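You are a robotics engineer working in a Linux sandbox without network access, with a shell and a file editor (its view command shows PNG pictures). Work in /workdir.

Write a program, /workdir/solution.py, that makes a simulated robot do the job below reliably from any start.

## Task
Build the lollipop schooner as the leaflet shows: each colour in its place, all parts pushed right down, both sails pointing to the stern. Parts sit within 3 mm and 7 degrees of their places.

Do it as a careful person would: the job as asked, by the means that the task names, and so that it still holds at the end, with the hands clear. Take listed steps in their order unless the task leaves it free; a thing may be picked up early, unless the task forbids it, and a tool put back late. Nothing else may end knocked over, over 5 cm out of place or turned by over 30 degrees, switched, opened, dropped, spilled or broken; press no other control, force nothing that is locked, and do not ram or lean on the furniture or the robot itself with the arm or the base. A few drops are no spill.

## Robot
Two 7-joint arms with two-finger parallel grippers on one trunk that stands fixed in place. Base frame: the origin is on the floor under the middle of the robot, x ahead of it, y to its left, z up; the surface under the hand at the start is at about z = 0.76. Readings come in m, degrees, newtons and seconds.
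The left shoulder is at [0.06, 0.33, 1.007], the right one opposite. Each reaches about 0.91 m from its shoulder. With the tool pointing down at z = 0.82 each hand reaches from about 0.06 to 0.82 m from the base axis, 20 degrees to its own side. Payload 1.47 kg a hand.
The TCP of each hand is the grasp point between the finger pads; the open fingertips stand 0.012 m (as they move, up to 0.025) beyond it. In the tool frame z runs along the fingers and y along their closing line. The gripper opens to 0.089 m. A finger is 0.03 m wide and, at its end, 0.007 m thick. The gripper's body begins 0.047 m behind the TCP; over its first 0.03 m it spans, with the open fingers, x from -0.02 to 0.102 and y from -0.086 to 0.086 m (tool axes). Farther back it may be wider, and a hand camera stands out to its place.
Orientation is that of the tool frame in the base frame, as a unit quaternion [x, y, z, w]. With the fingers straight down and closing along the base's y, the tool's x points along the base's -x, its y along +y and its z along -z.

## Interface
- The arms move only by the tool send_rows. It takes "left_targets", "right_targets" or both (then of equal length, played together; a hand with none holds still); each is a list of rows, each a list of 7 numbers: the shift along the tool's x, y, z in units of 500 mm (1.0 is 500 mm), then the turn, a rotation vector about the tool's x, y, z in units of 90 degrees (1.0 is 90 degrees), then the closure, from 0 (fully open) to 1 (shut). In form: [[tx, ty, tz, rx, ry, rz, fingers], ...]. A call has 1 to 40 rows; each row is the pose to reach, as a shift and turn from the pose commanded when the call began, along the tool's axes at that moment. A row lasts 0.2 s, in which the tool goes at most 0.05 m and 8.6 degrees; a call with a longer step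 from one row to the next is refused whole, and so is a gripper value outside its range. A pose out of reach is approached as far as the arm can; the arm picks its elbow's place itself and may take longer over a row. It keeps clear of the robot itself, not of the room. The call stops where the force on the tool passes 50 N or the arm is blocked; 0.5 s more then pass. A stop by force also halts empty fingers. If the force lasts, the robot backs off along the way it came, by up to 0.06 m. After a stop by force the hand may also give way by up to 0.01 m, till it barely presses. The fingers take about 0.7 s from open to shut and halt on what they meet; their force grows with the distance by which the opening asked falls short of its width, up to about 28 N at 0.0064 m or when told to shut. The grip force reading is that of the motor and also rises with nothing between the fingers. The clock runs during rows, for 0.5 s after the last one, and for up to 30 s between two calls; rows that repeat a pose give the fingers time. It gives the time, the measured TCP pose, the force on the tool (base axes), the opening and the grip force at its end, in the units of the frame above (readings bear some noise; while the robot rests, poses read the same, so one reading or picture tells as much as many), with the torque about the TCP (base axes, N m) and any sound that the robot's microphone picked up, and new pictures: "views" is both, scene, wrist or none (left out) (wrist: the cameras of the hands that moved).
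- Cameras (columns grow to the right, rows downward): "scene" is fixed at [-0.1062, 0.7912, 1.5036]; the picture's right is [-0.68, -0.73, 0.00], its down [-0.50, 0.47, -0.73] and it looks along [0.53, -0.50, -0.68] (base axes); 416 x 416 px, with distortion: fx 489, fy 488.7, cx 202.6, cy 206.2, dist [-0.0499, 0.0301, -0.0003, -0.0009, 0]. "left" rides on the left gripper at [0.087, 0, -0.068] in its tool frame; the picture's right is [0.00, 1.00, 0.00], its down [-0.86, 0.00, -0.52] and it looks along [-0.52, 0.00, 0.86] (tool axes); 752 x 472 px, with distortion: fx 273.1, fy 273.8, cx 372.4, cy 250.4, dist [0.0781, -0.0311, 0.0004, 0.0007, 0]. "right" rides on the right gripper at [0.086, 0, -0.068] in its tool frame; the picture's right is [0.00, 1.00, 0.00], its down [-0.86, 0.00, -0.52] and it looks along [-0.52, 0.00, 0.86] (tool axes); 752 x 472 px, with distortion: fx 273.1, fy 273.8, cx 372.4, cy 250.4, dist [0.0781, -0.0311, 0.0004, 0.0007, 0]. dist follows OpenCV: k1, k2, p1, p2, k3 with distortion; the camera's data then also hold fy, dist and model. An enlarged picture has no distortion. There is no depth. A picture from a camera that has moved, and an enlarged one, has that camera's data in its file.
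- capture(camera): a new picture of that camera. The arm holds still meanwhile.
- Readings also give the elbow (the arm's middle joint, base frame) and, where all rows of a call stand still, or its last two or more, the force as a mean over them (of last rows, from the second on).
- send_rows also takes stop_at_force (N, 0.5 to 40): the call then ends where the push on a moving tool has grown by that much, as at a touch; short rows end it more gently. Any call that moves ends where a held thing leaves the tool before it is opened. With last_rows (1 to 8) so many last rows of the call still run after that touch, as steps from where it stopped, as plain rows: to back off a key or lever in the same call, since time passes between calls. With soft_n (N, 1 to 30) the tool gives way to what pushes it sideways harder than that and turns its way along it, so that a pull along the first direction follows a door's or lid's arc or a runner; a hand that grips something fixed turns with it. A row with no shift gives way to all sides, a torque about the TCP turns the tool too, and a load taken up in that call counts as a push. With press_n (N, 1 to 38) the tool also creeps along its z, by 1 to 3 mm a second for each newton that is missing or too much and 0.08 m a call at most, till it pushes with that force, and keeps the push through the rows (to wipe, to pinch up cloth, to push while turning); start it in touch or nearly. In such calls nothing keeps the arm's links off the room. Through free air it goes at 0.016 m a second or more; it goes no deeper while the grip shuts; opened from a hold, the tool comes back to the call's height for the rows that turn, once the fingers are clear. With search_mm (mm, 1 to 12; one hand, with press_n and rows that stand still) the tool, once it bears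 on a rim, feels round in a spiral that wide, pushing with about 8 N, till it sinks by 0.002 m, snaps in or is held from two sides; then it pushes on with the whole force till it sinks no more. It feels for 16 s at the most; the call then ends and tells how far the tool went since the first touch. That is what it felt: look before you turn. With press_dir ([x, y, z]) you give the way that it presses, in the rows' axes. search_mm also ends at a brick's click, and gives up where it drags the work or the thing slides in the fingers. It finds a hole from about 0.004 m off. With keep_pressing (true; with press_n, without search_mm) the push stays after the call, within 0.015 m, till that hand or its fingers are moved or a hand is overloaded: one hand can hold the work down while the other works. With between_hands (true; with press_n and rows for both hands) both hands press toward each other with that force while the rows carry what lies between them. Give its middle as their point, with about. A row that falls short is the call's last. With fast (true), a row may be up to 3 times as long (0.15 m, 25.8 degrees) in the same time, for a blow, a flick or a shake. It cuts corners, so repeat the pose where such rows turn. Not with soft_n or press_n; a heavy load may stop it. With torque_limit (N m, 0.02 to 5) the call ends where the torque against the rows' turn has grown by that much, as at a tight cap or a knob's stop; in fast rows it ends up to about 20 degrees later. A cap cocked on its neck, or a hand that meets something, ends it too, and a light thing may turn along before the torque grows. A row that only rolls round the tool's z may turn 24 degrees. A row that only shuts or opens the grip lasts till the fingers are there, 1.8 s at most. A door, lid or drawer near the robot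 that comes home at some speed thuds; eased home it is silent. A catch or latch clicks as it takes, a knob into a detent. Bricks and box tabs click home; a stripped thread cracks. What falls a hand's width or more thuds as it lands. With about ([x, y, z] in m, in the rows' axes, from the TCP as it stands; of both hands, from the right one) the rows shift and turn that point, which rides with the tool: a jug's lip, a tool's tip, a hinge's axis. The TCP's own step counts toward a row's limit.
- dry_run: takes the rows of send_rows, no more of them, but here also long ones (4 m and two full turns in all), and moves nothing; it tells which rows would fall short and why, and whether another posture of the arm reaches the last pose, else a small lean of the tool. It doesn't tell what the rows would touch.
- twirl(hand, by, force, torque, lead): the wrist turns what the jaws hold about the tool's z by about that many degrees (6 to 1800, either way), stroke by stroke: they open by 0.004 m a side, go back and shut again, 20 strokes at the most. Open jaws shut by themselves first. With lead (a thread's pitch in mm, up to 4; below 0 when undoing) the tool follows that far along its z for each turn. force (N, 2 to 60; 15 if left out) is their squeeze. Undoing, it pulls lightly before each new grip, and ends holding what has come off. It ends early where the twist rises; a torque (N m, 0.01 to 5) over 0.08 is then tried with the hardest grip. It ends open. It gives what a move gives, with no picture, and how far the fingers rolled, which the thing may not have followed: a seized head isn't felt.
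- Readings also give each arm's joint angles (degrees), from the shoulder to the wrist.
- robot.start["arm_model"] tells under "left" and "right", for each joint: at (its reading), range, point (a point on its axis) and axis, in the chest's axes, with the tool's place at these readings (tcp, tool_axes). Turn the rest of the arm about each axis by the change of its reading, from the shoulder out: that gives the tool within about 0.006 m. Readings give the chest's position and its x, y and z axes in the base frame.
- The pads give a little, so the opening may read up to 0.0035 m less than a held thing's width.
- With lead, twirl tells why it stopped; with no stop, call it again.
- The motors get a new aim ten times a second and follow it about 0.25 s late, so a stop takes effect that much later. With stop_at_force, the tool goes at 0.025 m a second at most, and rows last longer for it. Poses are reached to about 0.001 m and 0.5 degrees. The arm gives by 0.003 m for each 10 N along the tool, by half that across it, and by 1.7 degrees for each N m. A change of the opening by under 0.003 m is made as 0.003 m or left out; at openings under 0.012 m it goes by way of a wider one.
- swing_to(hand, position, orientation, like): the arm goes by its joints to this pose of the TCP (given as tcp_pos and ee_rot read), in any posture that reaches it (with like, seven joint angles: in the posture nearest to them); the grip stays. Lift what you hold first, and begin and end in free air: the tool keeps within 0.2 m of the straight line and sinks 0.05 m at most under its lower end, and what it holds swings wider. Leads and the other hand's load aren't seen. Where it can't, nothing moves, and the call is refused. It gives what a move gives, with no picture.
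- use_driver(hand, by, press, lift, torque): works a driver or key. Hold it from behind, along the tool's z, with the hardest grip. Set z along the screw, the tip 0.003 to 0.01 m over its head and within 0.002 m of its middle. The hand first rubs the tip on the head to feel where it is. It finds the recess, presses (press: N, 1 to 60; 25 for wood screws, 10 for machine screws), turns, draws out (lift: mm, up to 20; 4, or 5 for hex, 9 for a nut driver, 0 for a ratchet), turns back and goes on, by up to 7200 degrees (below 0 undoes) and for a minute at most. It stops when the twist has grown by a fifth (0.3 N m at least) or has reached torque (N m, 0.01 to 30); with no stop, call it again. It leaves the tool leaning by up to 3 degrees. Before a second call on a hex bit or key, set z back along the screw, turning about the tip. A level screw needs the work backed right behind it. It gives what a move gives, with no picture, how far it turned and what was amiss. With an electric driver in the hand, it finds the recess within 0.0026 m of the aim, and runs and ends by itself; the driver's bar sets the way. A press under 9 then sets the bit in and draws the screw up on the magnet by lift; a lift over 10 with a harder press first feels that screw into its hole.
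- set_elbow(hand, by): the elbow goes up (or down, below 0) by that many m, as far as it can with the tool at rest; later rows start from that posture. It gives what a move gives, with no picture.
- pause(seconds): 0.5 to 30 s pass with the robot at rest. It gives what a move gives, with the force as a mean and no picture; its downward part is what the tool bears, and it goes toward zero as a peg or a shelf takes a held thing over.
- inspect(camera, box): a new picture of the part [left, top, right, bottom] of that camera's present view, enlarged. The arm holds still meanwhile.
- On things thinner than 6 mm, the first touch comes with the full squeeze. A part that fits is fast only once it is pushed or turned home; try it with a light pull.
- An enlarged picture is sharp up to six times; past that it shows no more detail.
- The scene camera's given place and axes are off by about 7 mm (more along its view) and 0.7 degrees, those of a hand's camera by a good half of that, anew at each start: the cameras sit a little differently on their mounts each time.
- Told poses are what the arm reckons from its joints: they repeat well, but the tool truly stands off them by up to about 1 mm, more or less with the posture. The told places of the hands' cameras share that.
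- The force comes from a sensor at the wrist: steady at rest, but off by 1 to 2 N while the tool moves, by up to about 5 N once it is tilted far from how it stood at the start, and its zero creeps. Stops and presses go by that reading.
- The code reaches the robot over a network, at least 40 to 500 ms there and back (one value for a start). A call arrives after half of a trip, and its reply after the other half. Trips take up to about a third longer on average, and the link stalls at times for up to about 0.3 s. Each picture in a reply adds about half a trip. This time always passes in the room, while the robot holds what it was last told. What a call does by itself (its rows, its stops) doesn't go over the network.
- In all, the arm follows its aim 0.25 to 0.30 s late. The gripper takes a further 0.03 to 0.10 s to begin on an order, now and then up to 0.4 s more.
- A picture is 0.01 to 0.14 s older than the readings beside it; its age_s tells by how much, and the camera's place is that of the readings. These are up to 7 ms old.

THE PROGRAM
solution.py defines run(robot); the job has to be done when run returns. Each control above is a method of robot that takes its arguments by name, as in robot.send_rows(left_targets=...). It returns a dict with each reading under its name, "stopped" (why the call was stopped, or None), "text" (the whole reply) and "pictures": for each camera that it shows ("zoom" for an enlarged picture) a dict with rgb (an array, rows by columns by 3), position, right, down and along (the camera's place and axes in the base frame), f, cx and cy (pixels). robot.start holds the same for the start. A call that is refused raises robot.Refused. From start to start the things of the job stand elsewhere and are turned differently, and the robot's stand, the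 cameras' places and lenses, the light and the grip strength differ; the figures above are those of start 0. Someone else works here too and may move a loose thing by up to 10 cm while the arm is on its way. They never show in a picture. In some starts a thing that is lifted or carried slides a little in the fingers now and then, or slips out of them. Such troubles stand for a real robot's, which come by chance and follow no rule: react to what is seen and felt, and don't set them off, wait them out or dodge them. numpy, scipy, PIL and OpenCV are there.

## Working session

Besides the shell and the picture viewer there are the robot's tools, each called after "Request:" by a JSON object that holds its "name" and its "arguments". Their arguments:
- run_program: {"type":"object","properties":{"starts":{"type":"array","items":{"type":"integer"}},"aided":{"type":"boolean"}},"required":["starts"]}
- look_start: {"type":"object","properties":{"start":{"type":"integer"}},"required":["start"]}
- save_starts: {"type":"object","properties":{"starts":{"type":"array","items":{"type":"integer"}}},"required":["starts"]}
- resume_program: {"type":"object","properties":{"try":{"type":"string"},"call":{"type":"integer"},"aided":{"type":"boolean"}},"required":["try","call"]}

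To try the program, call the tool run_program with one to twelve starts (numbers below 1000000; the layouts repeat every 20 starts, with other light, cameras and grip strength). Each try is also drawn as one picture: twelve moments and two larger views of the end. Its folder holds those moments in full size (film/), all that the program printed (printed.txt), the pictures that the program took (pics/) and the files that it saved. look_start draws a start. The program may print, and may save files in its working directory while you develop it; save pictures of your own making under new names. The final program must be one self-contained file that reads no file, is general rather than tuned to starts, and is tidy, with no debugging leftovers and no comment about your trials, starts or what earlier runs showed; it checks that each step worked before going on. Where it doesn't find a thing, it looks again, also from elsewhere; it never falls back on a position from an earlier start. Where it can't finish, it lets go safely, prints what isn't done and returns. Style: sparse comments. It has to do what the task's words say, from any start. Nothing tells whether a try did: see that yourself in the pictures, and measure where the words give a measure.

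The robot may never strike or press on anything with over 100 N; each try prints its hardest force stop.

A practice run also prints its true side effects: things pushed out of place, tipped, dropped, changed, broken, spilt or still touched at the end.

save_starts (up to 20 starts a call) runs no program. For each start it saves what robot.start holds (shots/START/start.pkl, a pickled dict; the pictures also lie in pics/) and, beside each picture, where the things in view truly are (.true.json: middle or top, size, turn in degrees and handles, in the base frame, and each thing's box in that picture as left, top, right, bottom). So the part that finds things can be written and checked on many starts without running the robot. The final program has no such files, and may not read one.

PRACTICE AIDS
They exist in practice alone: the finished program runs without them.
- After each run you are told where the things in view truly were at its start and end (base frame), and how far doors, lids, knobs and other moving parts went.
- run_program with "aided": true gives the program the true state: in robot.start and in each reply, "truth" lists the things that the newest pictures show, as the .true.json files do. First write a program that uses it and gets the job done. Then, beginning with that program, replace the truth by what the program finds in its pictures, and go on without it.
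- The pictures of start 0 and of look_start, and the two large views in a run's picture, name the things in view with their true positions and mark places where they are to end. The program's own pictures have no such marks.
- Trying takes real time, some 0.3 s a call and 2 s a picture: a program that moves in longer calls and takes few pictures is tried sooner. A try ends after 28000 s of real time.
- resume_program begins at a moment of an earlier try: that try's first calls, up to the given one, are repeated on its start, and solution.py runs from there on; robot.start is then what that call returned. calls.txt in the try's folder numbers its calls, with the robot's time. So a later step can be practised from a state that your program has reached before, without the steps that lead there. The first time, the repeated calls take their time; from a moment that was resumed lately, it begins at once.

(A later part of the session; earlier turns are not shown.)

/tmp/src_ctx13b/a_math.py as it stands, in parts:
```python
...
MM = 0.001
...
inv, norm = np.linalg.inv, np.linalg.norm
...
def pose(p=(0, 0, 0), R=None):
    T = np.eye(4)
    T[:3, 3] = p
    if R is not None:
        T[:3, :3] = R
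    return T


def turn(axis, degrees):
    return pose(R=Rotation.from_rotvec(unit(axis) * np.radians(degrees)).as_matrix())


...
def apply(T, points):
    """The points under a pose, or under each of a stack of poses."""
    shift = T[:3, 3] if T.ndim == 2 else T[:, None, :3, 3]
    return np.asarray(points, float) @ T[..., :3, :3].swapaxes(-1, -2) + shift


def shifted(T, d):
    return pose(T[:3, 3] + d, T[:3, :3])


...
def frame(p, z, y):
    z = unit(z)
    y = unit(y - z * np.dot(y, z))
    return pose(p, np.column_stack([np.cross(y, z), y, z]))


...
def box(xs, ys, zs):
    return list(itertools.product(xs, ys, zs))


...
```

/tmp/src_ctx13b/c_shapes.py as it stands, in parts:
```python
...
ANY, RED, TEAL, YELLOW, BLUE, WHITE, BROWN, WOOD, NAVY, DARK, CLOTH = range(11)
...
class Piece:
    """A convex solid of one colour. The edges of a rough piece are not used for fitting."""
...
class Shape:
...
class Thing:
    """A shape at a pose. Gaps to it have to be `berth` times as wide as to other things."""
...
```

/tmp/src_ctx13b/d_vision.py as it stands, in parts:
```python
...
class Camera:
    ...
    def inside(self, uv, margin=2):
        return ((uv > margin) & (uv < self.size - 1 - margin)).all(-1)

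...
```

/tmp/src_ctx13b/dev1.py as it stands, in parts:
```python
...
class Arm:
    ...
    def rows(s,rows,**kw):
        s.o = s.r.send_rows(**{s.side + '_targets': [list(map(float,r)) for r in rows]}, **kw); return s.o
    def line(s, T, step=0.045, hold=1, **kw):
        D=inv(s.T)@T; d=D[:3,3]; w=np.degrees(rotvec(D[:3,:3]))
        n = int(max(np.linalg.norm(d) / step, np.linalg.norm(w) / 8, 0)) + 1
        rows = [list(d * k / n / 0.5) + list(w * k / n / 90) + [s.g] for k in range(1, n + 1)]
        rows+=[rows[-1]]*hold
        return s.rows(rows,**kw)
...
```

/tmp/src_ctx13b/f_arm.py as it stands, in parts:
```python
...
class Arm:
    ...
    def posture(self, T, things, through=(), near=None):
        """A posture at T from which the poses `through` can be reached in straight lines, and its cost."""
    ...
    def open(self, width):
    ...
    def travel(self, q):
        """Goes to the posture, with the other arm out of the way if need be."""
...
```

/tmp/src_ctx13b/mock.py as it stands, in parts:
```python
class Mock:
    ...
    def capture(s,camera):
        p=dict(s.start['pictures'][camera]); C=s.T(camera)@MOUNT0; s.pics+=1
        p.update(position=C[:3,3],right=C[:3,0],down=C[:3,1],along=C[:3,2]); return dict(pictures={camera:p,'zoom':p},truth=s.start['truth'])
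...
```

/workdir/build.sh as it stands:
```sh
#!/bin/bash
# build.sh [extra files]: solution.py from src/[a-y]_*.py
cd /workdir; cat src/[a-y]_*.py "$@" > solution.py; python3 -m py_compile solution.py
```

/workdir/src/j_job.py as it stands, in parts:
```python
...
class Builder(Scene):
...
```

```bash
cd /workdir && cat src/f_arm.py; sed -n 170,215p src/c_shapes.py; grep -n "class Room" -A25 src/e_room.py
```

```text
# ---------------------------------------------------------------- arms

SPAN, BALL = 0.0888, 26 * MM
LINK_RADII = np.array([0.085, 0.08, 0.08, 0.09, 0.065, 0.06, 0.06, 0.06, 0.07, 0.055])
MARGIN = 0.012


class Arm:
    def __init__(self, robot, side, room):
        self.robot, self.side, self.room = robot, side, room
        start = robot.start
        self.chain = Chain(start['arm_model'][side], pose(start['chest position'], np.transpose(start['chest axes'])))
        self.other = self.load = self.grip = self.pinch = None
        self.berth = 3.2
        self.foot = Thing('stand', pose(self.chain.shoulder), Shape([Piece(rod(100, -300, 0, sides=12), ANY, True)], 60))
        self.realm = Thing('stand', self.foot.T, Shape([Piece(rod(120, -300, 330, sides=12), ANY, True)], 60))
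        self.read(start)
        self.closure = float(np.clip(1 - self.width / SPAN, 0, 1))
        self.lens = start['pictures'][side]
        self.told_mount = self.mount = inv(self.T) @ camera_pose(self.lens)
        self.balance = np.ones(3, np.float32)

    def read(self, reply, expected=None):
        told = pose(reply[self.side + '_tcp_pos'], Rotation.from_quat(reply[self.side + '_ee_rot']).as_matrix())
        as_expected = expected is not None and np.less(gap(told, expected), (1.5 * MM, 0.4)).all()
        self.T = expected if as_expected else told
        self.q = np.radians(reply[self.side + '_joint angles'])
        self.width = reply[self.side + '_gripper_width']
        self.force, self.squeeze = np.array(reply[self.side + '_ft_force']), reply[self.side + '_finger_force']
        self.carry()

    def carry(self):
        if self.load:
            self.load.T = self.T @ self.grip

    def hold(self, thing):
        self.load, self.grip = thing, thing and inv(self.T) @ thing.T

    # -------- what is in the way

    def links(self, points, axes):
        """Centres of the balls that cover the arm."""
        shoulder, upper, wrist = points[:, 1], points[:, 2], points[:, 5]
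        forearm = [wrist - d * self.chain.signs[4] * axes[:, 4] for d in (0.32, 0.24, 0.16, 0.08)]
        return np.stack([shoulder, (shoulder + upper) / 2, upper, points[:, 3], *forearm, wrist, points[:, 6]], 1)

    def hand(self, T=None, width=None):
        width = self.width if width is None else width
        return Thing('hand', self.T if T is None else T, hand_shape(round(max(width, 0), 4)), self.berth)

    def body(self, q=None, width=None):
        T, points, axes = self.chain.forward(self.q if q is None else q)
        balls = [Thing('arm', pose(c), ball_shape(r), self.berth) for c, r in zip(self.links(points, axes)[0], LINK_RADII)]
        return balls + [self.hand(None if q is None else T[0], width)]

    def link_clearance(self, q, things):
        centres = self.links(*self.chain.forward(q)[1:])[:, 2:]
        gaps = [(t.distance(centres, 0.1 + 0.02 * t.berth) - LINK_RADII[2:]) / t.berth for t in things]
        return np.min([self.room.ground(centres) - LINK_RADII[2:], *gaps], (0, 2))

    def obstacles(self):
        return [t for t in self.room.things if t is not self.load] + self.other.body() + [self.foot, self.other.foot]

    def clearance(self, q, things):
        T = self.chain.forward(q)[0]
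        gaps = [self.room.clearance(self.hand().shape, T, things), self.link_clearance(q, things)]
        if self.load:
            gaps.append(self.room.clearance(self.load.shape, T @ self.grip, things))
        return np.min(gaps, 0)

    def posture(self, T, things, through=(), near=None):
        """A posture at T from which the poses `through` can be reached in straight lines, and its cost."""
        Q, cost = self.chain.postures(T)
        if near is not None:
            cost = cost + ((Q - near) ** 2) @ [0.12, 0.1, 0.12, 0.1, 0.12, 0.1, 0.03]
        order = np.argsort(cost)[:60]
        if len(order):
            order = order[self.link_clearance(Q[order], things) > MARGIN + 3 * MM][:24:2]
        if len(order):
            Q, cost = Q[order], cost[order]
            for target in through:
                ends, ok = self.chain.track(np.tile(target, (len(Q), 1, 1)), Q)
                ok &= self.link_clearance(ends, things) > MARGIN / 2
                cost = cost + np.where(ok, np.maximum(0, self.chain.strain(ends) - self.chain.strain(Q)), np.inf)
            if np.isfinite(cost.min()):
                return Q[cost.argmin()], cost.min()
        return (None, np.inf) if near is None else self.posture(T, things, through)

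    def passable(self, a, b, things, choosy):
        """Whether the way between two postures has room, the more the farther it is from its ends."""
        T = self.chain.forward(np.linspace(a, b, 9))[0]
        if choosy and self.load and T[:, 0, 3].min() < min(self.room.front + 0.04, T[0, 0, 3] - 0.01, T[-1, 0, 3] - 0.01):
            return False
        length = norm(np.diff(apply(T, [[0, 0, 0.12], [0.11, 0, -0.08], [0, 0, -0.25]]), axis=0), axis=2).max(1).sum()
        share = np.linspace(0, 1, int(length / 0.015) + 2)
        gaps = self.clearance(a + share[:, None] * (b - a), things)
        first, last = gaps[[0, -1]] - 0.2 * np.abs(gaps[[0, -1]])
        quick, slow = (np.minimum(first + slope * share * length, last + slope * (1 - share) * length)
                       for slope in (0.15, 0.04 if choosy else 0.015))
        return (gaps >= np.minimum(quick, np.clip(slow, MARGIN / (2 if choosy else 3), MARGIN))).all()

    def waypoints(self, goal, things, count=90):
        """Postures straight over and behind both ends of a move, and random ones with room round them."""
        ends = self.chain.forward([self.q, goal])[0]
        exits = np.array([shifted(T, d * way) for T in ends for way in (Z, -T[:3, 2]) for d in (0.04, 0.08, 0.13, 0.19)])
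        share = np.clip(RNG.uniform(-0.3, 1.3, (count, 1)), 0, 1)
        seeds = self.q + share * (goal - self.q) + RNG.normal(size=(count, 7)) * (0.08 + 1.2 * share * (1 - share))
        poses = self.chain.forward(seeds)[0]
        shifts = RNG.random((count, 1)) * (ends[0, :3, 3] + share * (ends[1] - ends[0])[:3, 3] - poses[:, :3, 3])
        shifts += RNG.uniform(0.03, 0.28, (count, 1)) * (Z + 0.35 * RNG.normal(size=(count, 3)))
        Q = self.chain.track(np.vstack([exits, moved(poses, shifts)]), np.vstack([np.repeat([self.q, goal], 8, 0), seeds]))[0]
        need = np.where(np.arange(len(Q)) < len(exits), 0.8 * self.clearance([self.q, goal], things).min(), np.inf)
        return Q[np.isfinite(self.chain.strain(Q)) & (self.clearance(Q, things) > np.clip(need, 2 * MM, 1.3 * MARGIN))]

    def route(self, goal):
        """Postures that lead to the goal past everything; a load is kept over the table if it can be."""
        things = self.obstacles()
        if self.clearance([goal], things)[0] <= 0:
            return []
        if self.passable(self.q, goal, things, True):
            return [goal]
        for choosy in (True, False):
            nodes = np.vstack([self.q, goal, self.waypoints(goal, things)])
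            marks = np.hstack([self.chain.forward(nodes)[0][:, :3, 3], 0.08 * nodes])
            lengths, known = norm(marks - marks[:, None], axis=2) ** 1.5 + 0.02, set()
            lengths[0, 1] = 0.01
            for _ in range(120):
                before, path = dijkstra(lengths, indices=0, return_predecessors=True)[1], [1]
                while path[0] > 0:
                    path.insert(0, before[path[0]])
                if path[0] < 0:
                    break
                for i, j in set(zip(path, path[1:])) - known:
                    if not self.passable(nodes[i], nodes[j], things, choosy):
                        lengths[i, j] = lengths[j, i] = np.inf
                        break
                    known.add((i, j))
                else:
                    return nodes[path[1:]]
        return []

    # -------- moves

    def rows(self, poses, **options):
        """Sends the poses as rows; returns why the call was stopped, if it was."""
        steps = [inv(self.T) @ T for T in poses]
        rows = [[*(D[:3, 3] / 0.5).tolist(), *(rotvec(D[:3, :3]) * 2 / np.pi).tolist(), self.closure] for D in steps]
        reply = self.robot.send_rows(**{self.side + '_targets': rows}, **options)
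        self.read(reply, None if reply['stopped'] or 'press_n' in options else poses[-1])
        return reply['stopped']

    def line(self, *stops, step=0.02, **options):
        poses = []
        for a, b in zip((self.T,) + stops, stops):
            shift, degrees = gap(a, b)
            count = int(max(shift / step, degrees / 6, degrees * 0.001 / step)) + 1
            poses += [blend(a, b, k / count) for k in range(1, count + 1)]
        poses.append(stops[-1])
        for k in range(0, len(poses), 40):
            stopped = self.rows(poses[k:k + 40], **options)
            if stopped:
                return stopped
        return None

    def open(self, width):
        closure = float(np.clip(1 - width / SPAN, 0, 1))
        change = abs(closure - self.closure) * SPAN
        if 0.4 * MM < change < 3.2 * MM:
            self.open(width + 7 * MM)
        if change > 0.4 * MM:
            self.closure = closure
            if self.rows([self.T]):
                self.rows([self.T])

    def shut(self, width):
        """Grips something this wide: a lollipop's ball gently, all else firmly."""
        self.open(width - 2.8 * MM if width == BALL else 0)
        if not self.grasps(width):
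            self.rows([self.T] * 3)
        return self.grasps(width)

    def grasps(self, width):
        return max(width - 4 * MM, 0.2 * width) < self.width < width + 2.5 * MM and self.squeeze > 1

    def swing(self, q, splits=0):
        """Goes straight through joint space, in pieces that the robot takes no detour for; says whether it got there."""
        poses = self.chain.forward(np.linspace(self.q, q, 15))[0]
        T, track = poses[-1], poses[:, :3, 3]
        sag = min(track[0, 2], track[-1, 2]) - track[:, 2].min()
        bow = norm(track - np.linspace(track[0], track[-1], 15), axis=1).max()
        if splits < 4 and (np.abs(q - self.q).max() > (1.0 if self.load else 2.2) or sag > 0.035 or bow > 0.15):
            return self.swing((self.q + q) / 2, splits + 1) and self.swing(q, splits + 1)
        try:
            reply = self.robot.swing_to(hand=self.side, position=T[:3, 3].tolist(), like=np.degrees(q).tolist(),
                                        orientation=Rotation.from_matrix(T[:3, :3]).as_quat().tolist())
        except self.robot.Refused:
            if splits < 4:
                return self.swing((self.q + q) / 2, splits + 2) and self.swing(q, splits + 2)
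            self.line(*poses[2::2], step=0.005, stop_at_force=8)
            return np.less(gap(self.T, T), (0.01, 3)).all() and np.abs(q - self.q).max() < 0.4
        self.read(reply)
        if reply['stopped']:
            raise Trouble(f'the {self.side} arm was stopped on its way')
        return True

    def back_out(self):
        """Leaves a tight spot by feel, in the direction with the most room; says whether it moved."""
        things = self.obstacles()
        if self.clearance([self.q], things)[0] > 2 * MM:
            return False
        shifts = 0.05 * unit(np.vstack([Z, -self.T[:3, 2], Z + RNG.normal(size=(40, 3))]))
        poses = np.array([shifted(self.T, share * shift) for shift in shifts for share in (0.1, 0.25, 0.5, 0.75, 1)])
        Q, ok = self.chain.track(poses, np.tile(self.q, (len(poses), 1)))
        gaps = np.where(ok, self.clearance(Q, things), -1).reshape(len(shifts), -1)
        best = np.minimum(gaps, 5 * MM).sum(1).argmax()
        return gaps[best, -1] > 3 * MM and not self.line(shifted(self.T, shifts[best]), step=0.005, stop_at_force=5)

    def reach(self, q):
        """Goes to the posture if there is a clear way. Where the robot balks, the other arm gets a wider berth."""
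        path = self.route(q)
        if not len(path) and self.back_out():
            path = self.route(q)
        if all(self.swing(via) for via in path):
            return len(path) > 0
        self.other.berth = min(self.other.berth + 0.4, 5)
        return False

    def travel(self, q):
        """Goes to the posture, with the other arm out of the way if need be."""
        ahead = self.body(q)
        if self.other.clearance([self.other.q], ahead)[0] > MARGIN and self.reach(q):
            return
        for via in (q, (self.q + q) / 2):
            ahead += self.body(via)
            self.dismiss_other(ahead)
            if self.reach(q):
                return
        if not (self.park() and self.reach(q)):
            raise Trouble(f'no clear way for the {self.side} arm')

    def dismiss_other(self, keep_off=()):
        if not self.other.park(keep_off):
            self.park()
            self.other.park(keep_off)

    def bodies(self, poses):
        """The arm as it will stand at these tool poses, going there in straight lines."""
        Q = self.chain.track(np.array(poses), np.tile(self.q, (len(poses), 1)))[0]
        return [thing for q in Q for thing in self.body(q, self.width + 0.02)]

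    def make_room(self, poses):
        ahead = self.bodies(poses)
        if self.other.clearance([self.other.q], ahead)[0] < MARGIN:
            self.other.park(ahead)

    def park(self, keep_off=()):
        """Goes to its own side, high over the table."""
        sign, things = np.sign(self.chain.shoulder[1]), self.obstacles() + list(keep_off)
        away = sign * self.T[1, 3] > 0.48 and self.T[2, 3] > self.room.table + 0.35
        if away and self.clearance([self.q], things)[0] > 1.5 * MARGIN:
            return True
        for places in (((0.36, 0.62, 0.36), (0.36, 0.5, 0.36)), ((0.25, 0.76, 0.4), (0.34, 0.62, 0.5), (0.36, 0.3, 0.46))):
            poses = [frame([x, sign * y, self.room.table + z], -Z, level(a)) for x, y, z in places for a in range(0, 360, 60)]
            options = [self.posture(T, things, near=self.q) for T in poses]
            options = [o for o in options if o[0] is not None and self.clearance([o[0]], things)[0] > 1.3 * MARGIN]
            if any(self.reach(q) for q, _ in sorted(options, key=lambda o: o[1])[:3]):
                return True
        return False

    # -------- pictures

    def camera(self, T=None):
        T = self.T if T is None else T
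        return Camera(self.lens, T @ self.mount, [self.hand(T)] + self.other.body())

    def picture(self, points=None):
        """The whole view, or the part of it that holds the points."""
        if points is None:
            picture = self.robot.capture(camera=self.side)['pictures'][self.side]
        else:
            size, local = self.camera().size, apply(inv(self.T @ self.mount), points)
            local = np.clip(local / np.maximum(local[:, 2:], 1e-3), -1.4, 1.4)
            uv = np.clip(cv2.projectPoints(local, 0 * Z, 0 * Z, *lens_of(self.lens))[0][:, 0], 0, size)
            half = size / 2 * np.clip(((np.ptp(uv, axis=0) + 12) / size).max(), 1 / 6, 1)
            middle = np.clip((uv.min(0) + uv.max(0)) / 2, half, size - half)
            window = np.r_[middle - half, middle + half].astype(int).tolist()
            picture = self.robot.inspect(camera=self.side, box=window)['pictures']['zoom']
        self.T = camera_pose(picture) @ inv(self.told_mount)
        self.carry()
        return View(picture, self.T @ self.mount, [self.hand()] + self.other.body(), self)

    def viewpoints(self, target, distances, penalty):
        """Costs and tool poses for seeing the target, cheapest first; `penalty` rates directions from it to the camera."""
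        options = []
        for rise, bearing in itertools.product((20, 32, 45, 58, 72), range(0, 360, 24)):
            way = level(bearing, rise)
            cost = penalty(way)
            for roll, aim in itertools.product(range(0, 360, 45), (-4, 18)) if cost < 6 else []:
                C = frame(target, -way, -Z) @ turn(Z, roll) @ turn(X, -aim) @ inv(self.mount)
                lean = (angle(C[:3, 2], -Z) / 60) ** 2
                for k, distance in enumerate(distances) if lean < 2 else []:
                    T = shifted(C, way * distance)
                    if 0.25 < norm(T[:3, 3] - 0.25 * T[:3, 2] - self.chain.shoulder) < 0.66:
                        options.append((cost + 0.4 * k + lean + 2 * norm(T[:3, 3] - self.T[:3, 3]), T))
        return sorted(options, key=lambda o: o[0])

    def look_at(self, points, distances, penalty, hiders, keep_off=()):
        """Brings the camera to where it sees the points, if it can."""
        target, things = points.mean(0), self.obstacles() + list(keep_off)
        options = self.viewpoints(target, distances, penalty)

        def hidden(T):
            return 8 * (1 - self.camera(T).sees(points, hiders).mean())

        for _ in range(4):
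            away, lowest, best = self.camera().eye - target, 12, None
            if 0.8 * min(distances) < norm(away) < 1.1 * max(distances) and self.clearance([self.q], things)[0] > MARGIN:
                lowest, best = min((lowest, best), (penalty(unit(away)) + hidden(self.T), self.q), key=lambda o: o[0])
            for k in range(0, len(options), 60):
                batch = [o for o in options[k:k + 60] if o[0] < lowest]
                if not batch:
                    break
                gaps = self.room.clearance(self.hand().shape, np.array([T for _, T in batch]), things)
                for (cost, T), room in zip(batch, gaps):
                    if room > 0.018 and len(self.chain.postures(T, 15)[0]) and (cost := cost + hidden(T)) < lowest:
                        q, strain = self.posture(T, things, near=self.q)
                        if cost + 0.5 * strain < lowest:
                            lowest, best = cost + 0.5 * strain, q
            if best is None or best is self.q or self.reach(best):
                return best is not None
            barred = self.chain.forward(best)[0][0]
            options = [o for o in options if norm((backed(o[1], 0.1) - backed(barred, 0.1))[:3, 3]) > 0.14]
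        return False


def buoy_shape():
    section = [(9.5, -4), (11.5, -6), (18, -6), (20, -4), (20, 4), (18, 6), (11.5, 6), (9.5, 4)]
    cuts = np.add.outer(np.arange(0, 360, 90), [-15.7, 0, 15.7, 30.4, 45, 59.6]).ravel()
    return Shape([Piece([r * level(a) + z * Z for r, z in section for a in ends], RED if k % 6 < 2 else WHITE)
                  for k, ends in enumerate(zip(cuts, np.roll(cuts, -1)))])


def mast_shape():
    return Shape([Piece(lathe([(3, -23), (4.5, -21), (4.5, 0)]), WOOD, True), Piece(lathe([(8, 0), (8, 44), (7, 45)]), BROWN),
                  Piece(lathe([(5, 45), (5, 148.5), (3.5, 150)]), BROWN),
                  Piece(lathe([(3, 150), (3, 162.5), (0.8, 165)]), YELLOW)], 3, True)


def lollipop_shape(colour):
    def zone(a, b, n):
        return lathe([(13.1 * np.cos(t), 13.1 * np.sin(t)) for t in np.radians(np.linspace(a, b, n))])

    return Shape([Piece(zone(19, 88, 7), colour), Piece(zone(-19, 19, 4), WHITE), Piece(zone(-88, -19, 7), colour),
                  Piece(lathe([(2, -12), (2, -64), (1.2, -65)], sides=16), WHITE)], round_=True)


def sail_shape(foot, colour, stripe):
    def strip(z0, z1):
        rear = np.interp([z0, z1], [6.5, 98], [-foot, -14.5])
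        return [(-9, z0), (-9, z1), (rear[0], z0), (rear[1], z1)]

    pieces = [Piece(rod(9, 0, 50), colour), Piece(rod(5.5, -0.04, 50.04), ANY),
              Piece(plate(strip(6.5, 98) + strip(1.5, 6.5), 1.5), colour)]
    return Shape(pieces + [Piece(plate(strip(z, z + 9.5), 1.7), stripe) for z in (18, 38, 58)], 3.5)


def pennant_shape(colour):
    return Shape([Piece(lathe([(7, 0), (7, 19), (5, 21)]), colour),
                  Piece(plate([(-6.5, 1.5), (-6.5, 19), (-40, 11.5), (-40, 10.5)], 1), colour),
                  Piece(rod(4.5, -0.04, 1), ANY)], 1.5)


def board_shape(fittings):
    return Shape([Piece(box((-120, 120), (-135, 135), (-BOARD, 0)), WOOD)] + fittings, 9)


def lollipop_board():
    pieces = [Piece(box((58, 92), (-113, 113), (0, 27)), WOOD), Piece(box((-65, -25), (-117, -82), (0, 42)), WOOD)]
    return board_shape(pieces + [hole(2.4, 75, y, 27) for y in (-90, -30, 30, 90)] + [hole(3.9, -45, -95, 42)])
14:class Room:
15-    """The table, the things of the job and the clutter around them."""
16-
17-    def __init__(self):
18-        self.table, self.front = 0.76, 0.0
19-        self.things, self.mishaps = [], []
20-        self.inside, self.walls = np.full(GRID, 0.15), np.full((*GRID, len(TOPS)), -1.0)
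21-
22-    def depth(self, points):
23-        """How far inside the clutter's outline the points lie."""
24-        return self.inside[cell_of(points)]
25-
26-    def ground(self, points):
27-        """Distance from the table and from the clutter, which is taken to rise steeply from where it begins."""
28-        cell, height = cell_of(points), points[..., 2] - self.table
29-        inside = self.inside[cell]
30-        slope = np.maximum((height - 0.02 - 2.5 * inside) / 2.7, height - TOPS[-1] - 4 * np.maximum(inside - 0.15, 0))
31-        return np.min([height, slope, np.maximum(-self.walls[cell], height[..., None] - TOPS).min(-1)], 0)
32-
33-    def clearance(self, shape, poses, things, limit=0.02):
34-        best = np.clip(self.ground(apply(poses, shape.corners)).min(1), 0, limit)
35-        k = np.flatnonzero(best > 0)
36-        best[k] = np.minimum(best[k], clearance(shape, poses[k], things, limit))
37-        return best
38-
39-
```

```bash
cd /workdir && cat > src/zlean.py <<'E'


def run(robot):
    robot.start['pictures']={c:robot.capture(camera=c)['pictures'][c] for c in ('left','right')}
    B=Builder(robot); arm=B.arms[0]; B.room.inside[:]=-0.3
    def truth():
        d={}
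        for c in ('scene','left'):
            for t in robot.capture(camera=c)['truth']: d.setdefault(t['name'],[]).append(t)
        return d
    d=truth(); h=d['boat hull'][0]
    H=pose([*h['centre'][:2],0.81])@turn(Z,h['yaw'])@pose([-0.025,0,0])
    def show(tag):
        d=truth(); s=[]
        for n in ('blue pennant','white sail','mast'):
            for t in d.get(n,[])[:1] if n!='mast' else [u for u in d.get(n,[]) if abs(apply(inv(H),u['centre'])[0])<0.03][:1]:
                s.append(f"{n} {np.round(apply(inv(H),t['centre'])*1e3,1)} tilt {t['tilt']}")
        print(tag,'; '.join(s),'F',arm.force)
    show('start')
    B.room.things=[Thing('unknown',H,Shape([Piece(box((-140,180),(-60,60),(-50,175)),ANY)],30))]
    over=frame(apply(H,[-0.004,0,0.26]),-Z,H[:3,1])
    opts=[(arm.posture(T,B.room.things,near=arm.q),T) for T in (over,over@turn(Z,180))]
    (q,c),over=min(opts,key=lambda o:o[0][1]); arm.open(0.035); arm.travel(q)
    fwd=H[:3,0]
    for dx,press in ((4,0),(7,0),(4,8),(7,8),(4,20)):
        T=shifted(over,-Z*(0.26-0.176))
        arm.open(0.035); arm.line(T,step=0.01); arm.open(0.0); print('width',arm.width)
        arm.line(shifted(T,fwd*dx*MM),step=0.001); show(f'held {dx}')
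        if press: arm.rows([arm.T]*6,press_n=press); show(f'pressed {press}')
        for w in (0.012,0.035): arm.open(w)
        arm.line(over,step=0.01); show('released'); robot.pause(seconds=5); show('5 s later')
E
./build.sh src/zlean.py
```

```text
(no output)
```

Request:
{"name": "resume_program", "arguments": {"try": "058_start235", "call": 458, "aided": true}}

```text
start 235: the program ran to its end; ended at 886 s after 82 calls; force stops 0; side effects: none; picture: runs/059_start235/film.png
truly, at the start (base frame, m): boat hull middle [0.475, 0.145, 0.789], turned -95.0 degrees; mast middle [0.435, 0.488, 0.867], turned -88.0 degrees; red sail middle [0.583, 0.405, 0.817], turned -88.0 degrees; yellow pennant middle [0.544, 0.529, 0.779], turned -113.0 degrees; mast middle [0.438, 0.413, 0.867], turned -88.0 degrees; white sail middle [0.518, 0.413, 0.817], turned -88.0 degrees; blue pennant middle [0.415, 0.379, 0.779], turned -176.0 degrees; red lollipop middle [0.669, -0.127, 0.769], turned -155.0 degrees; teal lollipop middle [0.647, -0.189, 0.774], turned -86.0 degrees; teal lollipop middle [0.662, -0.309, 0.773], turned 130.0 degrees; red lollipop middle [0.52, -0.203, 0.778], turned -138.0 degrees; white cabin middle [0.526, -0.104, 0.786], turned 42.0 degrees; small lifebuoy middle [0.387, -0.157, 0.773], turned -30.0 degrees; red rudder middle [0.527, -0.263, 0.775], turned 25.0 degrees; rigging board middle [0.506, 0.47, 0.782], turned -88.0 degrees; striped menu card middle [0.744, 0.506, 0.802], turned -55.0 degrees
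truly, at the end (base frame, m): boat hull middle [0.474, 0.145, 0.789], turned -95.0 degrees; mast middle [0.468, 0.071, 0.881], turned -151.0 degrees; red sail middle [0.471, 0.103, 0.904], turned -95.0 degrees; yellow pennant middle [0.47, 0.09, 0.969], turned -95.0 degrees; mast middle [0.476, 0.171, 0.881], turned -133.0 degrees; white sail middle [0.483, 0.213, 0.904], turned -100.0 degrees; blue pennant middle [0.48, 0.189, 0.969], turned -102.0 degrees; red lollipop middle [0.437, 0.102, 0.825], turned -69.0 degrees; teal lollipop middle [0.503, 0.097, 0.825], turned 166.0 degrees; teal lollipop middle [0.443, 0.152, 0.825], turned 42.0 degrees; red lollipop middle [0.506, 0.145, 0.825], turned 129.0 degrees; white cabin middle [0.481, 0.228, 0.827], turned 85.0 degrees; small lifebuoy middle [0.481, 0.227, 0.842], turned 85.0 degrees; red rudder middle [0.486, 0.295, 0.799], turned -92.0 degrees; schooner leaflet middle [0.77, 0.13, 0.893], turned -90.0 degrees; side plate middle [0.48, -0.59, 0.77], turned -90.0 degrees
 [-16.2   0.4 160. ] tilt 4; white sail [-42.3   0.1  95. ] tilt 1; mast [-0.1 -0.2 71. ] tilt 0 F [ 0.  -0.3  0. ]
released blue pennant [-21.3   2.  159. ] tilt 6; white sail [-45.3   0.9  93. ] tilt 3; mast [-2.2  0.6 71. ] tilt 2 F [-0.1 -0.4  0. ]
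5 s later blue pennant [-21.3   2.  159. ] tilt 6; white sail [-45.3   0.9  93. ] tilt 3; mast [-2.2  0.6 71. ] tilt 2 F [-0.1 -0.4  0. ]
width 0.014
held 7 blue pennant [-15.2   0.5 160. ] tilt 4; white sail [-40.4   1.3  95. ] tilt 1; mast [ 0.9 -0.1 71. ] tilt 1 F [ 0.1 -0.4  0.1]
released blue pennant [-21.3   1.  159. ] tilt 6; white sail [-44.4   2.   93. ] tilt 3; mast [-2.2  0.6 71. ] tilt 1 F [ 0.  -0.5  0.1]
5 s later blue pennant [-21.3   1.  159. ] tilt 6; white sail [-44.4   2.   93. ] tilt 3; mast [-2.2  0.6 71. ] tilt 1 F [ 0.  -0.5  0.1]
width 0.014
held 4 blue pennant [-17.1  -0.7 159. ] tilt 5; white sail [-42.4   1.1  94. ] tilt 1; mast [-0.1 -0.2 71. ] tilt 0 F [-0.2 -0.3  0.3]
pressed 8 blue pennant [-17.3   1.3 159. ] tilt 5; white sail [-42.4   2.1  94. ] tilt 1; mast [-0.2  0.8 71. ] tilt 0 F [-0.3 -0.3  7.5]
released blue pennant [-17.2   0.3 159. ] tilt 4; white sail [-42.4   2.1  94. ] tilt 1; mast [-0.1 -0.2 71. ] tilt 0 F [ 0.1 -0.3 -0.3]
5 s later blue pennant [-17.2   0.3 159. ] tilt 4; white sail [-42.4   2.1  94. ] tilt 1; mast [-0.1 -0.2 71. ] tilt 0 F [ 0.1 -0.3 -0.3]
width 0.014
held 7 blue pennant [-1.01e+01 -1.00e-01  1.60e+02] tilt 3; white sail [-38.4   1.5  96. ] tilt 1; mast [ 3.  -0.9 71. ] tilt 2 F [0.3 0.1 0. ]
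pressed 8 blue pennant [-10.2   0.9 160. ] tilt 3; white sail [-37.5   2.6  96. ] tilt 1; mast [ 2.9  0.1 71. ] tilt 2 F [0.  0.4 7.5]
released blue pennant [-21.3   1.  159. ] tilt 5; white sail [-44.4   2.   93. ] tilt 3; mast [-2.2  0.6 71. ] tilt 1 F [ 0.  -0.6  0. ]
5 s later blue pennant [-21.3   1.  159. ] tilt 5; white sail [-44.4   2.   93. ] tilt 3; mast [-2.2  0.6 71. ] tilt 1 F [ 0.  -0.6  0. ]
width 0.014
held 4 blue pennant [-17.2   0.3 159. ] tilt 4; white sail [-42.4   2.1  94. ] tilt 1; mast [-0.1 -0.2 71. ] tilt 0 F [ 0.  -0.4  0.1]
pressed 20 blue pennant [-16.5   4.4 159. ] tilt 3; white sail [-41.6   4.2  94. ] tilt 1; mast [-0.2  0.8 71. ] tilt 1 F [-0.6 -0.4 16.7]
released blue pennant [-19.4   2.1 159. ] tilt 4; white sail [-43.5   3.   94. ] tilt 2; mast [-1.1 -0.3 71. ] tilt 1 F [-0.1 -0.8  0.1]
5 s later blue pennant [-19.4   2.1 159. ] tilt 4; white sail [-43.5   3.   94. ] tilt 2; mast [-1.1 -0.3 71. ] tilt 1 F [-0.1 -0.8  0.1]
```

```bash
cd /workdir && cat > src/zlean.py <<'E'


def run(robot):
    robot.start['pictures']={c:robot.capture(camera=c)['pictures'][c] for c in ('left','right')}
    B=Builder(robot); arm=B.arms[0]; B.room.inside[:]=-0.3; out=open('log.txt','w',buffering=1)
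    def truth():
        d={}
        for t in robot.capture(camera='scene')['truth']: d.setdefault(t['name'],[]).append(t)
        if 'blue pennant' not in d or 'white sail' not in d:
            for t in robot.capture(camera='left')['truth']: d.setdefault(t['name'],[]).append(t)
        return d
    d=truth(); h=d['boat hull'][0]
    H=pose([*h['centre'][:2],0.81])@turn(Z,h['yaw'])@pose([-0.025,0,0])
    def show(tag):
        d=truth(); s=[]; e=None
        for n,x in (('blue pennant',-16.5),('white sail',-41.5),('mast',0),('yellow pennant',85.5)):
            for t in d.get(n,[])[:1] if n!='mast' else [u for u in d.get(n,[]) if abs(apply(inv(H),u['centre'])[0])<0.03][:1]:
                p=apply(inv(H),t['centre'])*1e3; s.append(f"{n[:4]} {p[0]-x:.1f},{p[1]:.1f} y{t['yaw']-h['yaw']:.0f}")
                if n=='blue pennant': e=p[:2]-[x,0]
        print(tag,'; '.join(s),'F',arm.force,file=out)
        return e
    e=show('start')
    B.room.things=[Thing('unknown',H,Shape([Piece(box((-140,180),(-60,60),(-50,175)),ANY)],30))]
    over=frame(apply(H,[0,0,0.23]),-Z,H[:3,1])
    opts=[(arm.posture(T,B.room.things,near=arm.q),T) for T in (over,over@turn(Z,180))]
    (q,c),over=min(opts,key=lambda o:o[0][1]); arm.open(0.035); arm.travel(q)
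    fwd=H[:3,0]; U=shifted(over,-Z*(0.23-0.176))
    for rock,end,press in ((6,0,0),(0,0,8),(6,0,8),(0,0,4),(6,-1,0),(0,1,8)):
        print('== rock',rock,'end',end,'press',press,file=out)
        arm.open(0.03); arm.line(shifted(U,fwd*e[0]*MM),step=0.01); arm.open(0.0)
        arm.line(shifted(U,fwd*-5*MM),step=0.002)
        if rock: arm.line(shifted(U,fwd*rock*MM),step=0.002); show('rocked')
        arm.line(shifted(U,fwd*end*MM),step=0.001)
        if press: arm.rows([arm.T]*6,press_n=press)
        show('held')
        arm.open(0.03); arm.line(over,step=0.01); show('released'); robot.pause(seconds=30); e=show('30 s later')
E
./build.sh src/zlean.py
```

```text
(no output)
```

Request:
{"name": "resume_program", "arguments": {"try": "058_start235", "call": 458, "aided": true}}

```text
start 235: the program ran to its end; ended at 1054 s after 77 calls; force stops 0; side effects: none; picture: runs/060_start235/film.png
truly, at the start (base frame, m): boat hull middle [0.475, 0.145, 0.789], turned -95.0 degrees; mast middle [0.435, 0.488, 0.867], turned -88.0 degrees; red sail middle [0.583, 0.405, 0.817], turned -88.0 degrees; yellow pennant middle [0.544, 0.529, 0.779], turned -113.0 degrees; mast middle [0.438, 0.413, 0.867], turned -88.0 degrees; white sail middle [0.518, 0.413, 0.817], turned -88.0 degrees; blue pennant middle [0.415, 0.379, 0.779], turned -176.0 degrees; red lollipop middle [0.669, -0.127, 0.769], turned -155.0 degrees; teal lollipop middle [0.647, -0.189, 0.774], turned -86.0 degrees; teal lollipop middle [0.662, -0.309, 0.773], turned 130.0 degrees; red lollipop middle [0.52, -0.203, 0.778], turned -138.0 degrees; white cabin middle [0.526, -0.104, 0.786], turned 42.0 degrees; small lifebuoy middle [0.387, -0.157, 0.773], turned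 -30.0 degrees; red rudder middle [0.527, -0.263, 0.775], turned 25.0 degrees; rigging board middle [0.506, 0.47, 0.782], turned -88.0 degrees; striped menu card middle [0.744, 0.506, 0.802], turned -55.0 degrees
truly, at the end (base frame, m): boat hull middle [0.474, 0.145, 0.789], turned -95.0 degrees; mast middle [0.468, 0.071, 0.881], turned -151.0 degrees; red sail middle [0.471, 0.103, 0.904], turned -95.0 degrees; yellow pennant middle [0.47, 0.09, 0.969], turned -95.0 degrees; mast middle [0.476, 0.172, 0.881], turned -135.0 degrees; white sail middle [0.485, 0.213, 0.904], turned -101.0 degrees; blue pennant middle [0.48, 0.189, 0.969], turned -102.0 degrees; red lollipop middle [0.437, 0.102, 0.825], turned -69.0 degrees; teal lollipop middle [0.503, 0.097, 0.825], turned 166.0 degrees; teal lollipop middle [0.443, 0.152, 0.825], turned 42.0 degrees; white cabin middle [0.481, 0.228, 0.827], turned 85.0 degrees; small lifebuoy middle [0.481, 0.227, 0.842], turned 85.0 degrees; red rudder middle [0.486, 0.295, 0.799], turned -92.0 degrees; schooner leaflet middle [0.77, 0.13, 0.893], turned -90.0 degrees; side plate middle [0.48, -0.59, 0.77], turned -90.0 degrees; rigging board middle [0.504, 0.468, 0.782], turned -89.0 degrees
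```

```bash
cd /workdir && cp /tmp/solution_058.py solution.py; cat runs/060_start235/log.txt; sed -n 275,410p src/j_job.py
```

```text
start blue -4.8,1.0 y0; whit -3.8,0.9 y0; mast -2.2,0.6 y-33; yell -3.4,1.0 y0 F [-0.1 -0.4 -0.1]
== rock 6 end 0 press 0
rocked blue 5.3,0.8 y-2; whit 3.1,1.5 y-1; mast 2.9,0.1 y-35; yell -3.4,1.0 y0 F [0.1 0.3 0.4]
held blue 0.2,1.4 y-2; whit -0.9,1.1 y-1; mast -0.2,0.8 y-35; yell -4.4,0.9 y0 F [-0.3 -0.6  0.1]
released blue -0.7,0.3 y-2; whit -0.9,1.1 y-1; mast -0.1,-0.2 y-35; yell -4.4,0.9 y0 F [ 0.1 -0.7  0. ]
30 s later blue -0.7,0.3 y-2; whit -0.9,1.1 y-1; mast -0.1,-0.2 y-35; yell -4.4,0.9 y0 F [ 0.1 -0.7  0. ]
== rock 0 end 0 press 8
held blue 0.1,2.4 y-4; whit 0.1,1.2 y-1; mast -0.2,0.8 y-34; yell -4.4,0.9 y0 F [-0.2 -0.7  7.5]
released blue -1.8,1.2 y-4; whit -1.9,1.0 y-1; mast -1.1,-0.3 y-35; yell -4.4,0.9 y0 F [-0.1 -0.7  0.1]
30 s later blue -1.8,1.2 y-4; whit -1.9,1.0 y-1; mast -1.1,-0.3 y-35; yell -4.4,0.9 y0 F [-0.1 -0.7  0.1]
== rock 6 end 0 press 8
rocked blue 5.3,0.8 y-6; whit 3.0,2.5 y-4; mast 2.9,0.1 y-37; yell -5.4,0.8 y0 F [0.  0.2 0.2]
held blue 0.1,2.4 y-6; whit -0.0,3.2 y-4; mast -0.1,-0.2 y-37; yell -5.4,0.8 y0 F [-0.2 -0.5  7.3]
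released blue -1.8,1.2 y-5; whit -2.0,3.0 y-4; mast -1.1,-0.3 y-37; yell -5.4,0.8 y0 F [-0.3 -0.7  0. ]
30 s later blue -1.8,1.2 y-5; whit -2.0,3.0 y-4; mast -1.1,-0.3 y-37; yell -5.4,0.8 y0 F [-0.3 -0.7  0. ]
== rock 0 end 0 press 4
held blue 0.2,1.4 y-6; whit -0.9,2.1 y-4; mast -0.1,-0.2 y-37; yell -5.4,0.8 y0 F [-0.1 -0.2  4.3]
released blue -3.9,3.1 y-6; whit -3.0,3.0 y-3; mast -2.2,0.6 y-37; yell -5.4,0.8 y0 F [ 0.  -0.4  0. ]
30 s later blue -3.9,3.1 y-6; whit -3.0,3.0 y-3; mast -2.2,0.6 y-37; yell -5.4,0.8 y0 F [ 0.  -0.4  0. ]
== rock 6 end -1 press 0
rocked blue 5.2,1.8 y-7; whit 3.0,3.5 y-5; mast 2.9,0.1 y-38; yell -5.4,0.8 y0 F [-0.2  0.3  0.1]
held blue -1.9,2.2 y-7; whit -1.0,3.1 y-5; mast -1.1,-0.3 y-38; yell -5.4,0.8 y0 F [-0.3 -0.8  0.1]
released blue -1.9,2.2 y-7; whit -1.1,4.1 y-5; mast -1.1,-0.3 y-38; yell -5.4,0.8 y0 F [-0.1 -0.7  0.1]
30 s later blue -1.9,2.2 y-7; whit -1.1,4.1 y-5; mast -1.1,-0.3 y-38; yell -5.4,0.8 y0 F [-0.1 -0.7  0.1]
== rock 0 end 1 press 8
held blue 1.0,3.5 y-7; whit -0.2,5.2 y-6; mast 0.8,0.9 y-39; yell -5.4,0.8 y0 F [-0.4 -0.1  7.6]
released blue -2.9,2.1 y-7; whit -2.2,5.0 y-6; mast -2.1,-0.4 y-40; yell -5.4,0.8 y0 F [-0.3 -0.4  0. ]
30 s later blue -2.9,2.1 y-7; whit -2.2,5.0 y-6; mast -2.1,-0.4 y-40; yell -5.4,0.8 y0 F [-0.3 -0.4  0. ]
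            poses = np.array([about(pivot, pose(R=arm.T[:3, :3]) @ twist(s) @ pose(R=arm.T[:3, :3].T)) @ held for s in slides])
            others = [t for t in self.room.things if t is not part]
            slid = Search(self.room, views, pivot, part.shape.radius + 0.04, others, aloft=True).best(part.kind, poses)
            if slid.support > part.support + 0.05:
                part.T = slid.T
                self.refit({part: self.grip_prior(arm), **(priors or {})}, views, (3, 2, 1.5))
        return plain(part)

    def place_site(self, place, part, arms, pinches, margin=2 * MM):
        return Site(arms, part, self.goal(place), pinches, hover_height(place), place.slack * MM, margin)

    def pick_site(self, part, margin):
        guides = [p for p in PLACES if p.kind == part.kind and self.guided(p, part)]
        return Site(self.arms, part, part.T, pinches_of(part.kind), max([LIFT, *map(hover_height, guides)]), None, margin)

    def plan(self, part, place, margin):
        """A cost, a site and a choice for taking the part so that the same hand can mount it, or else pass it on."""
        pinches = pinches_of(part.kind)
        source, target = self.pick_site(part, margin), self.place_site(place, part, self.arms, pinches, max(margin, 1.5 * MM))
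        direct = next((c for c in choose(pinches, [source, target])[:40] if reachable(c, [source, target])), None)
        options = [(direct.cost, source, direct)] if direct else []
        if not direct or direct.cost > 5.5:
            for giver in varied(choose(pinches, [source], 300))[:16]:
                if len(options) < 5 and reachable(giver, [source]):
                    for taker, _ in handovers(target, giver.arm, part, inv(part.T) @ giver.poses[0], giver.width):
                        options.append((giver.cost + taker.cost + 3, source, giver))
                        break
        return min(options, key=lambda o: o[0], default=None)

    def close_on(self, arm, part, T, width):
        """Goes in along the fingers and grips."""
        before = arm.width
        stopped = arm.line(backed(T, STANDOFF - 0.01), T, step=0.005, stop_at_force=4)
        if stopped and gap(arm.T, T)[0] < 3 * MM:
            arm.line(backed(arm.T, 1.5 * MM))
        if not stopped or gap(arm.T, T)[0] < 5 * MM:
            if arm.shut(width):
                part.T = shifted(part.T, arm.T[:3, 1] * ((arm.T - T)[:3, 3] @ arm.T[:3, 1]))
                arm.hold(part)
                arm.pinch = width
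                return True
            arm.open(max(before, arm.width + 4 * MM))
        arm.line(backed(T, STANDOFF), step=0.01)
        return False

    def look_again(self, arm, part):
        """Checks from close by that the part still lies as it did; gives the small correction."""
        before, middle, views = part.T, part.middle, [arm.picture(whereabouts(part, 0.02))]
        fit({part: spread([1.2, 1.2, 0.6], 2.5)}, views, self.room.things, (4, 2.5, 1.5))
        confirmed = part.support > 0.25 and any(norm(middle - spot) < 4 * MM for spot in self.doubted)
        if part.lines > 15 and (not (plain(part) or confirmed) or norm(part.middle - middle) > 4 * MM):
            self.doubted.append(middle)
            self.lose(part)
            raise Trouble(f'the {part.kind} is not where it was')
        if turn_over(part, views, self.room.things):
            raise Trouble(f'the {part.kind} is the other way up')
        return part.T @ inv(before)

    def grip(self, part, site, choice):
        arm, T = choice.arm, choice.poses[0]
        arm.dismiss_other()
        arm.open(choice.width + site.gape)
        arm.travel(site.approach(arm, T, arm.q)[0])
        arm.make_room([T, shifted(T, site.lift * Z)])
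        seen = self.look_again(arm, part) @ T
        seen[2, 3] = np.clip(seen[2, 3], T[2, 3] - 0.5 * MM, T[2, 3] + 0.3 * MM)
        if not self.close_on(arm, part, seen, choice.width):
            self.room.mishaps.append(T)
            self.lose(part)
            raise Trouble(f'no hold on the {part.kind}')
        return arm

    def pick(self, part, site, choice):
        arm = self.grip(part, site, choice)
        if arm.line(shifted(arm.T, site.lift * Z), step=0.005, stop_at_force=12) or not arm.grasps(choice.width):
            self.room.mishaps.append(choice.poses[0])
            self.let_go(arm)
            self.lose(part)
            raise Trouble(f'the {part.kind} did not come along')
        return arm

    def pass_on(self, giver, place):
        """Hands the part to the other arm, in a pinch that serves to mount it."""
        part, taker = giver.load, giver.other
        for margin in np.repeat(MARGINS, (2, 3)):
            target = self.place_site(place, part, [taker], pinches_of(part.kind), margin)
            choice, postures = next(handovers(target, giver, part, inv(giver.grip), giver.pinch), (None, None))
            if not choice:
                continue
            taker.open(choice.width + GAPE)
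            giver.travel(postures[0])
            if not taker.reach(postures[1]):
                continue
            before = part.T
            if not self.see_load(giver, [arm.picture(whereabouts(part)) for arm in (taker, giver)]):
                raise Trouble(f'the {part.kind} is not to be seen in the hand')
            T = nearest_like(part.kind, part.T, before) @ choice.poses[1]
            giver.hold(part)
            if np.greater(gap(backed(T, STANDOFF), taker.T), (0.035, 20)).any():
                continue
            room = handover_room(T[None], choice.width, giver.T, giver.pinch)[0]
            if room > 1.5 * MM and self.close_on(taker, part, T, choice.width):
                self.let_go(giver)
                return taker
        raise Trouble(f'the {part.kind} cannot be passed to the other hand')

    def insert(self, arm, place, site):
        """Lines the part up with its place by sight and lowers it by feel. Gives False if it has to be held otherwise."""
        part, stick, unlike, blind, shifts, misses = arm.load, arm.pinch == BALL, None, 0, 0, []
        while len(misses) < (10 if stick else 3):
            goal, priors = nearest_like(part.kind, self.goal(place), part.T), self.base_priors(place)
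            T, mouth = goal @ inv(arm.grip), apply(self.goal(place), mouth_of(place))
            later = [T, backed(T, STANDOFF)]
            arm.make_room(later)
            points = np.vstack([mouth, apply(part.T, key_points(part.kind))])
            twice = stick and shifts > 0
            views = self.watch(arm, points, [part, *priors], later, None if twice else unlike, twice)
            unlike = None
            if self.see_load(arm, views, priors):
                arm.hold(part)
            if not all(map(plain, [part, *priors])):
                unlike, blind = unit(views[-1].eye - mouth), blind + 1
                if blind > 1 and plain(part):
                    raise Astray(f'the place of the {place.name} is not to be seen')
                if blind > 2 or not arm.grasps(arm.pinch):
                    raise Trouble(f'the {part.kind} is not to be seen in the hand')
                continue
            T, up = nearest_like(part.kind, self.goal(place), part.T) @ inv(arm.grip), self.goal(place)[:3, 2]
            if stick:
                mouth = apply(self.goal(place), -place.at[2] * MM * Z)
                T = shifted(T, hole_offset(mouth, 2.4 * MM, views, self.room.things) * [1, 1, 0])
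            short = site.shortfall(arm, T)
            if short > (place.slack + 3) * MM or gap(arm.T, T)[1] > 20:
                self.room.mishaps.append(T)
                arm.line(shifted(arm.T, 0.015 * Z))
                return False
```

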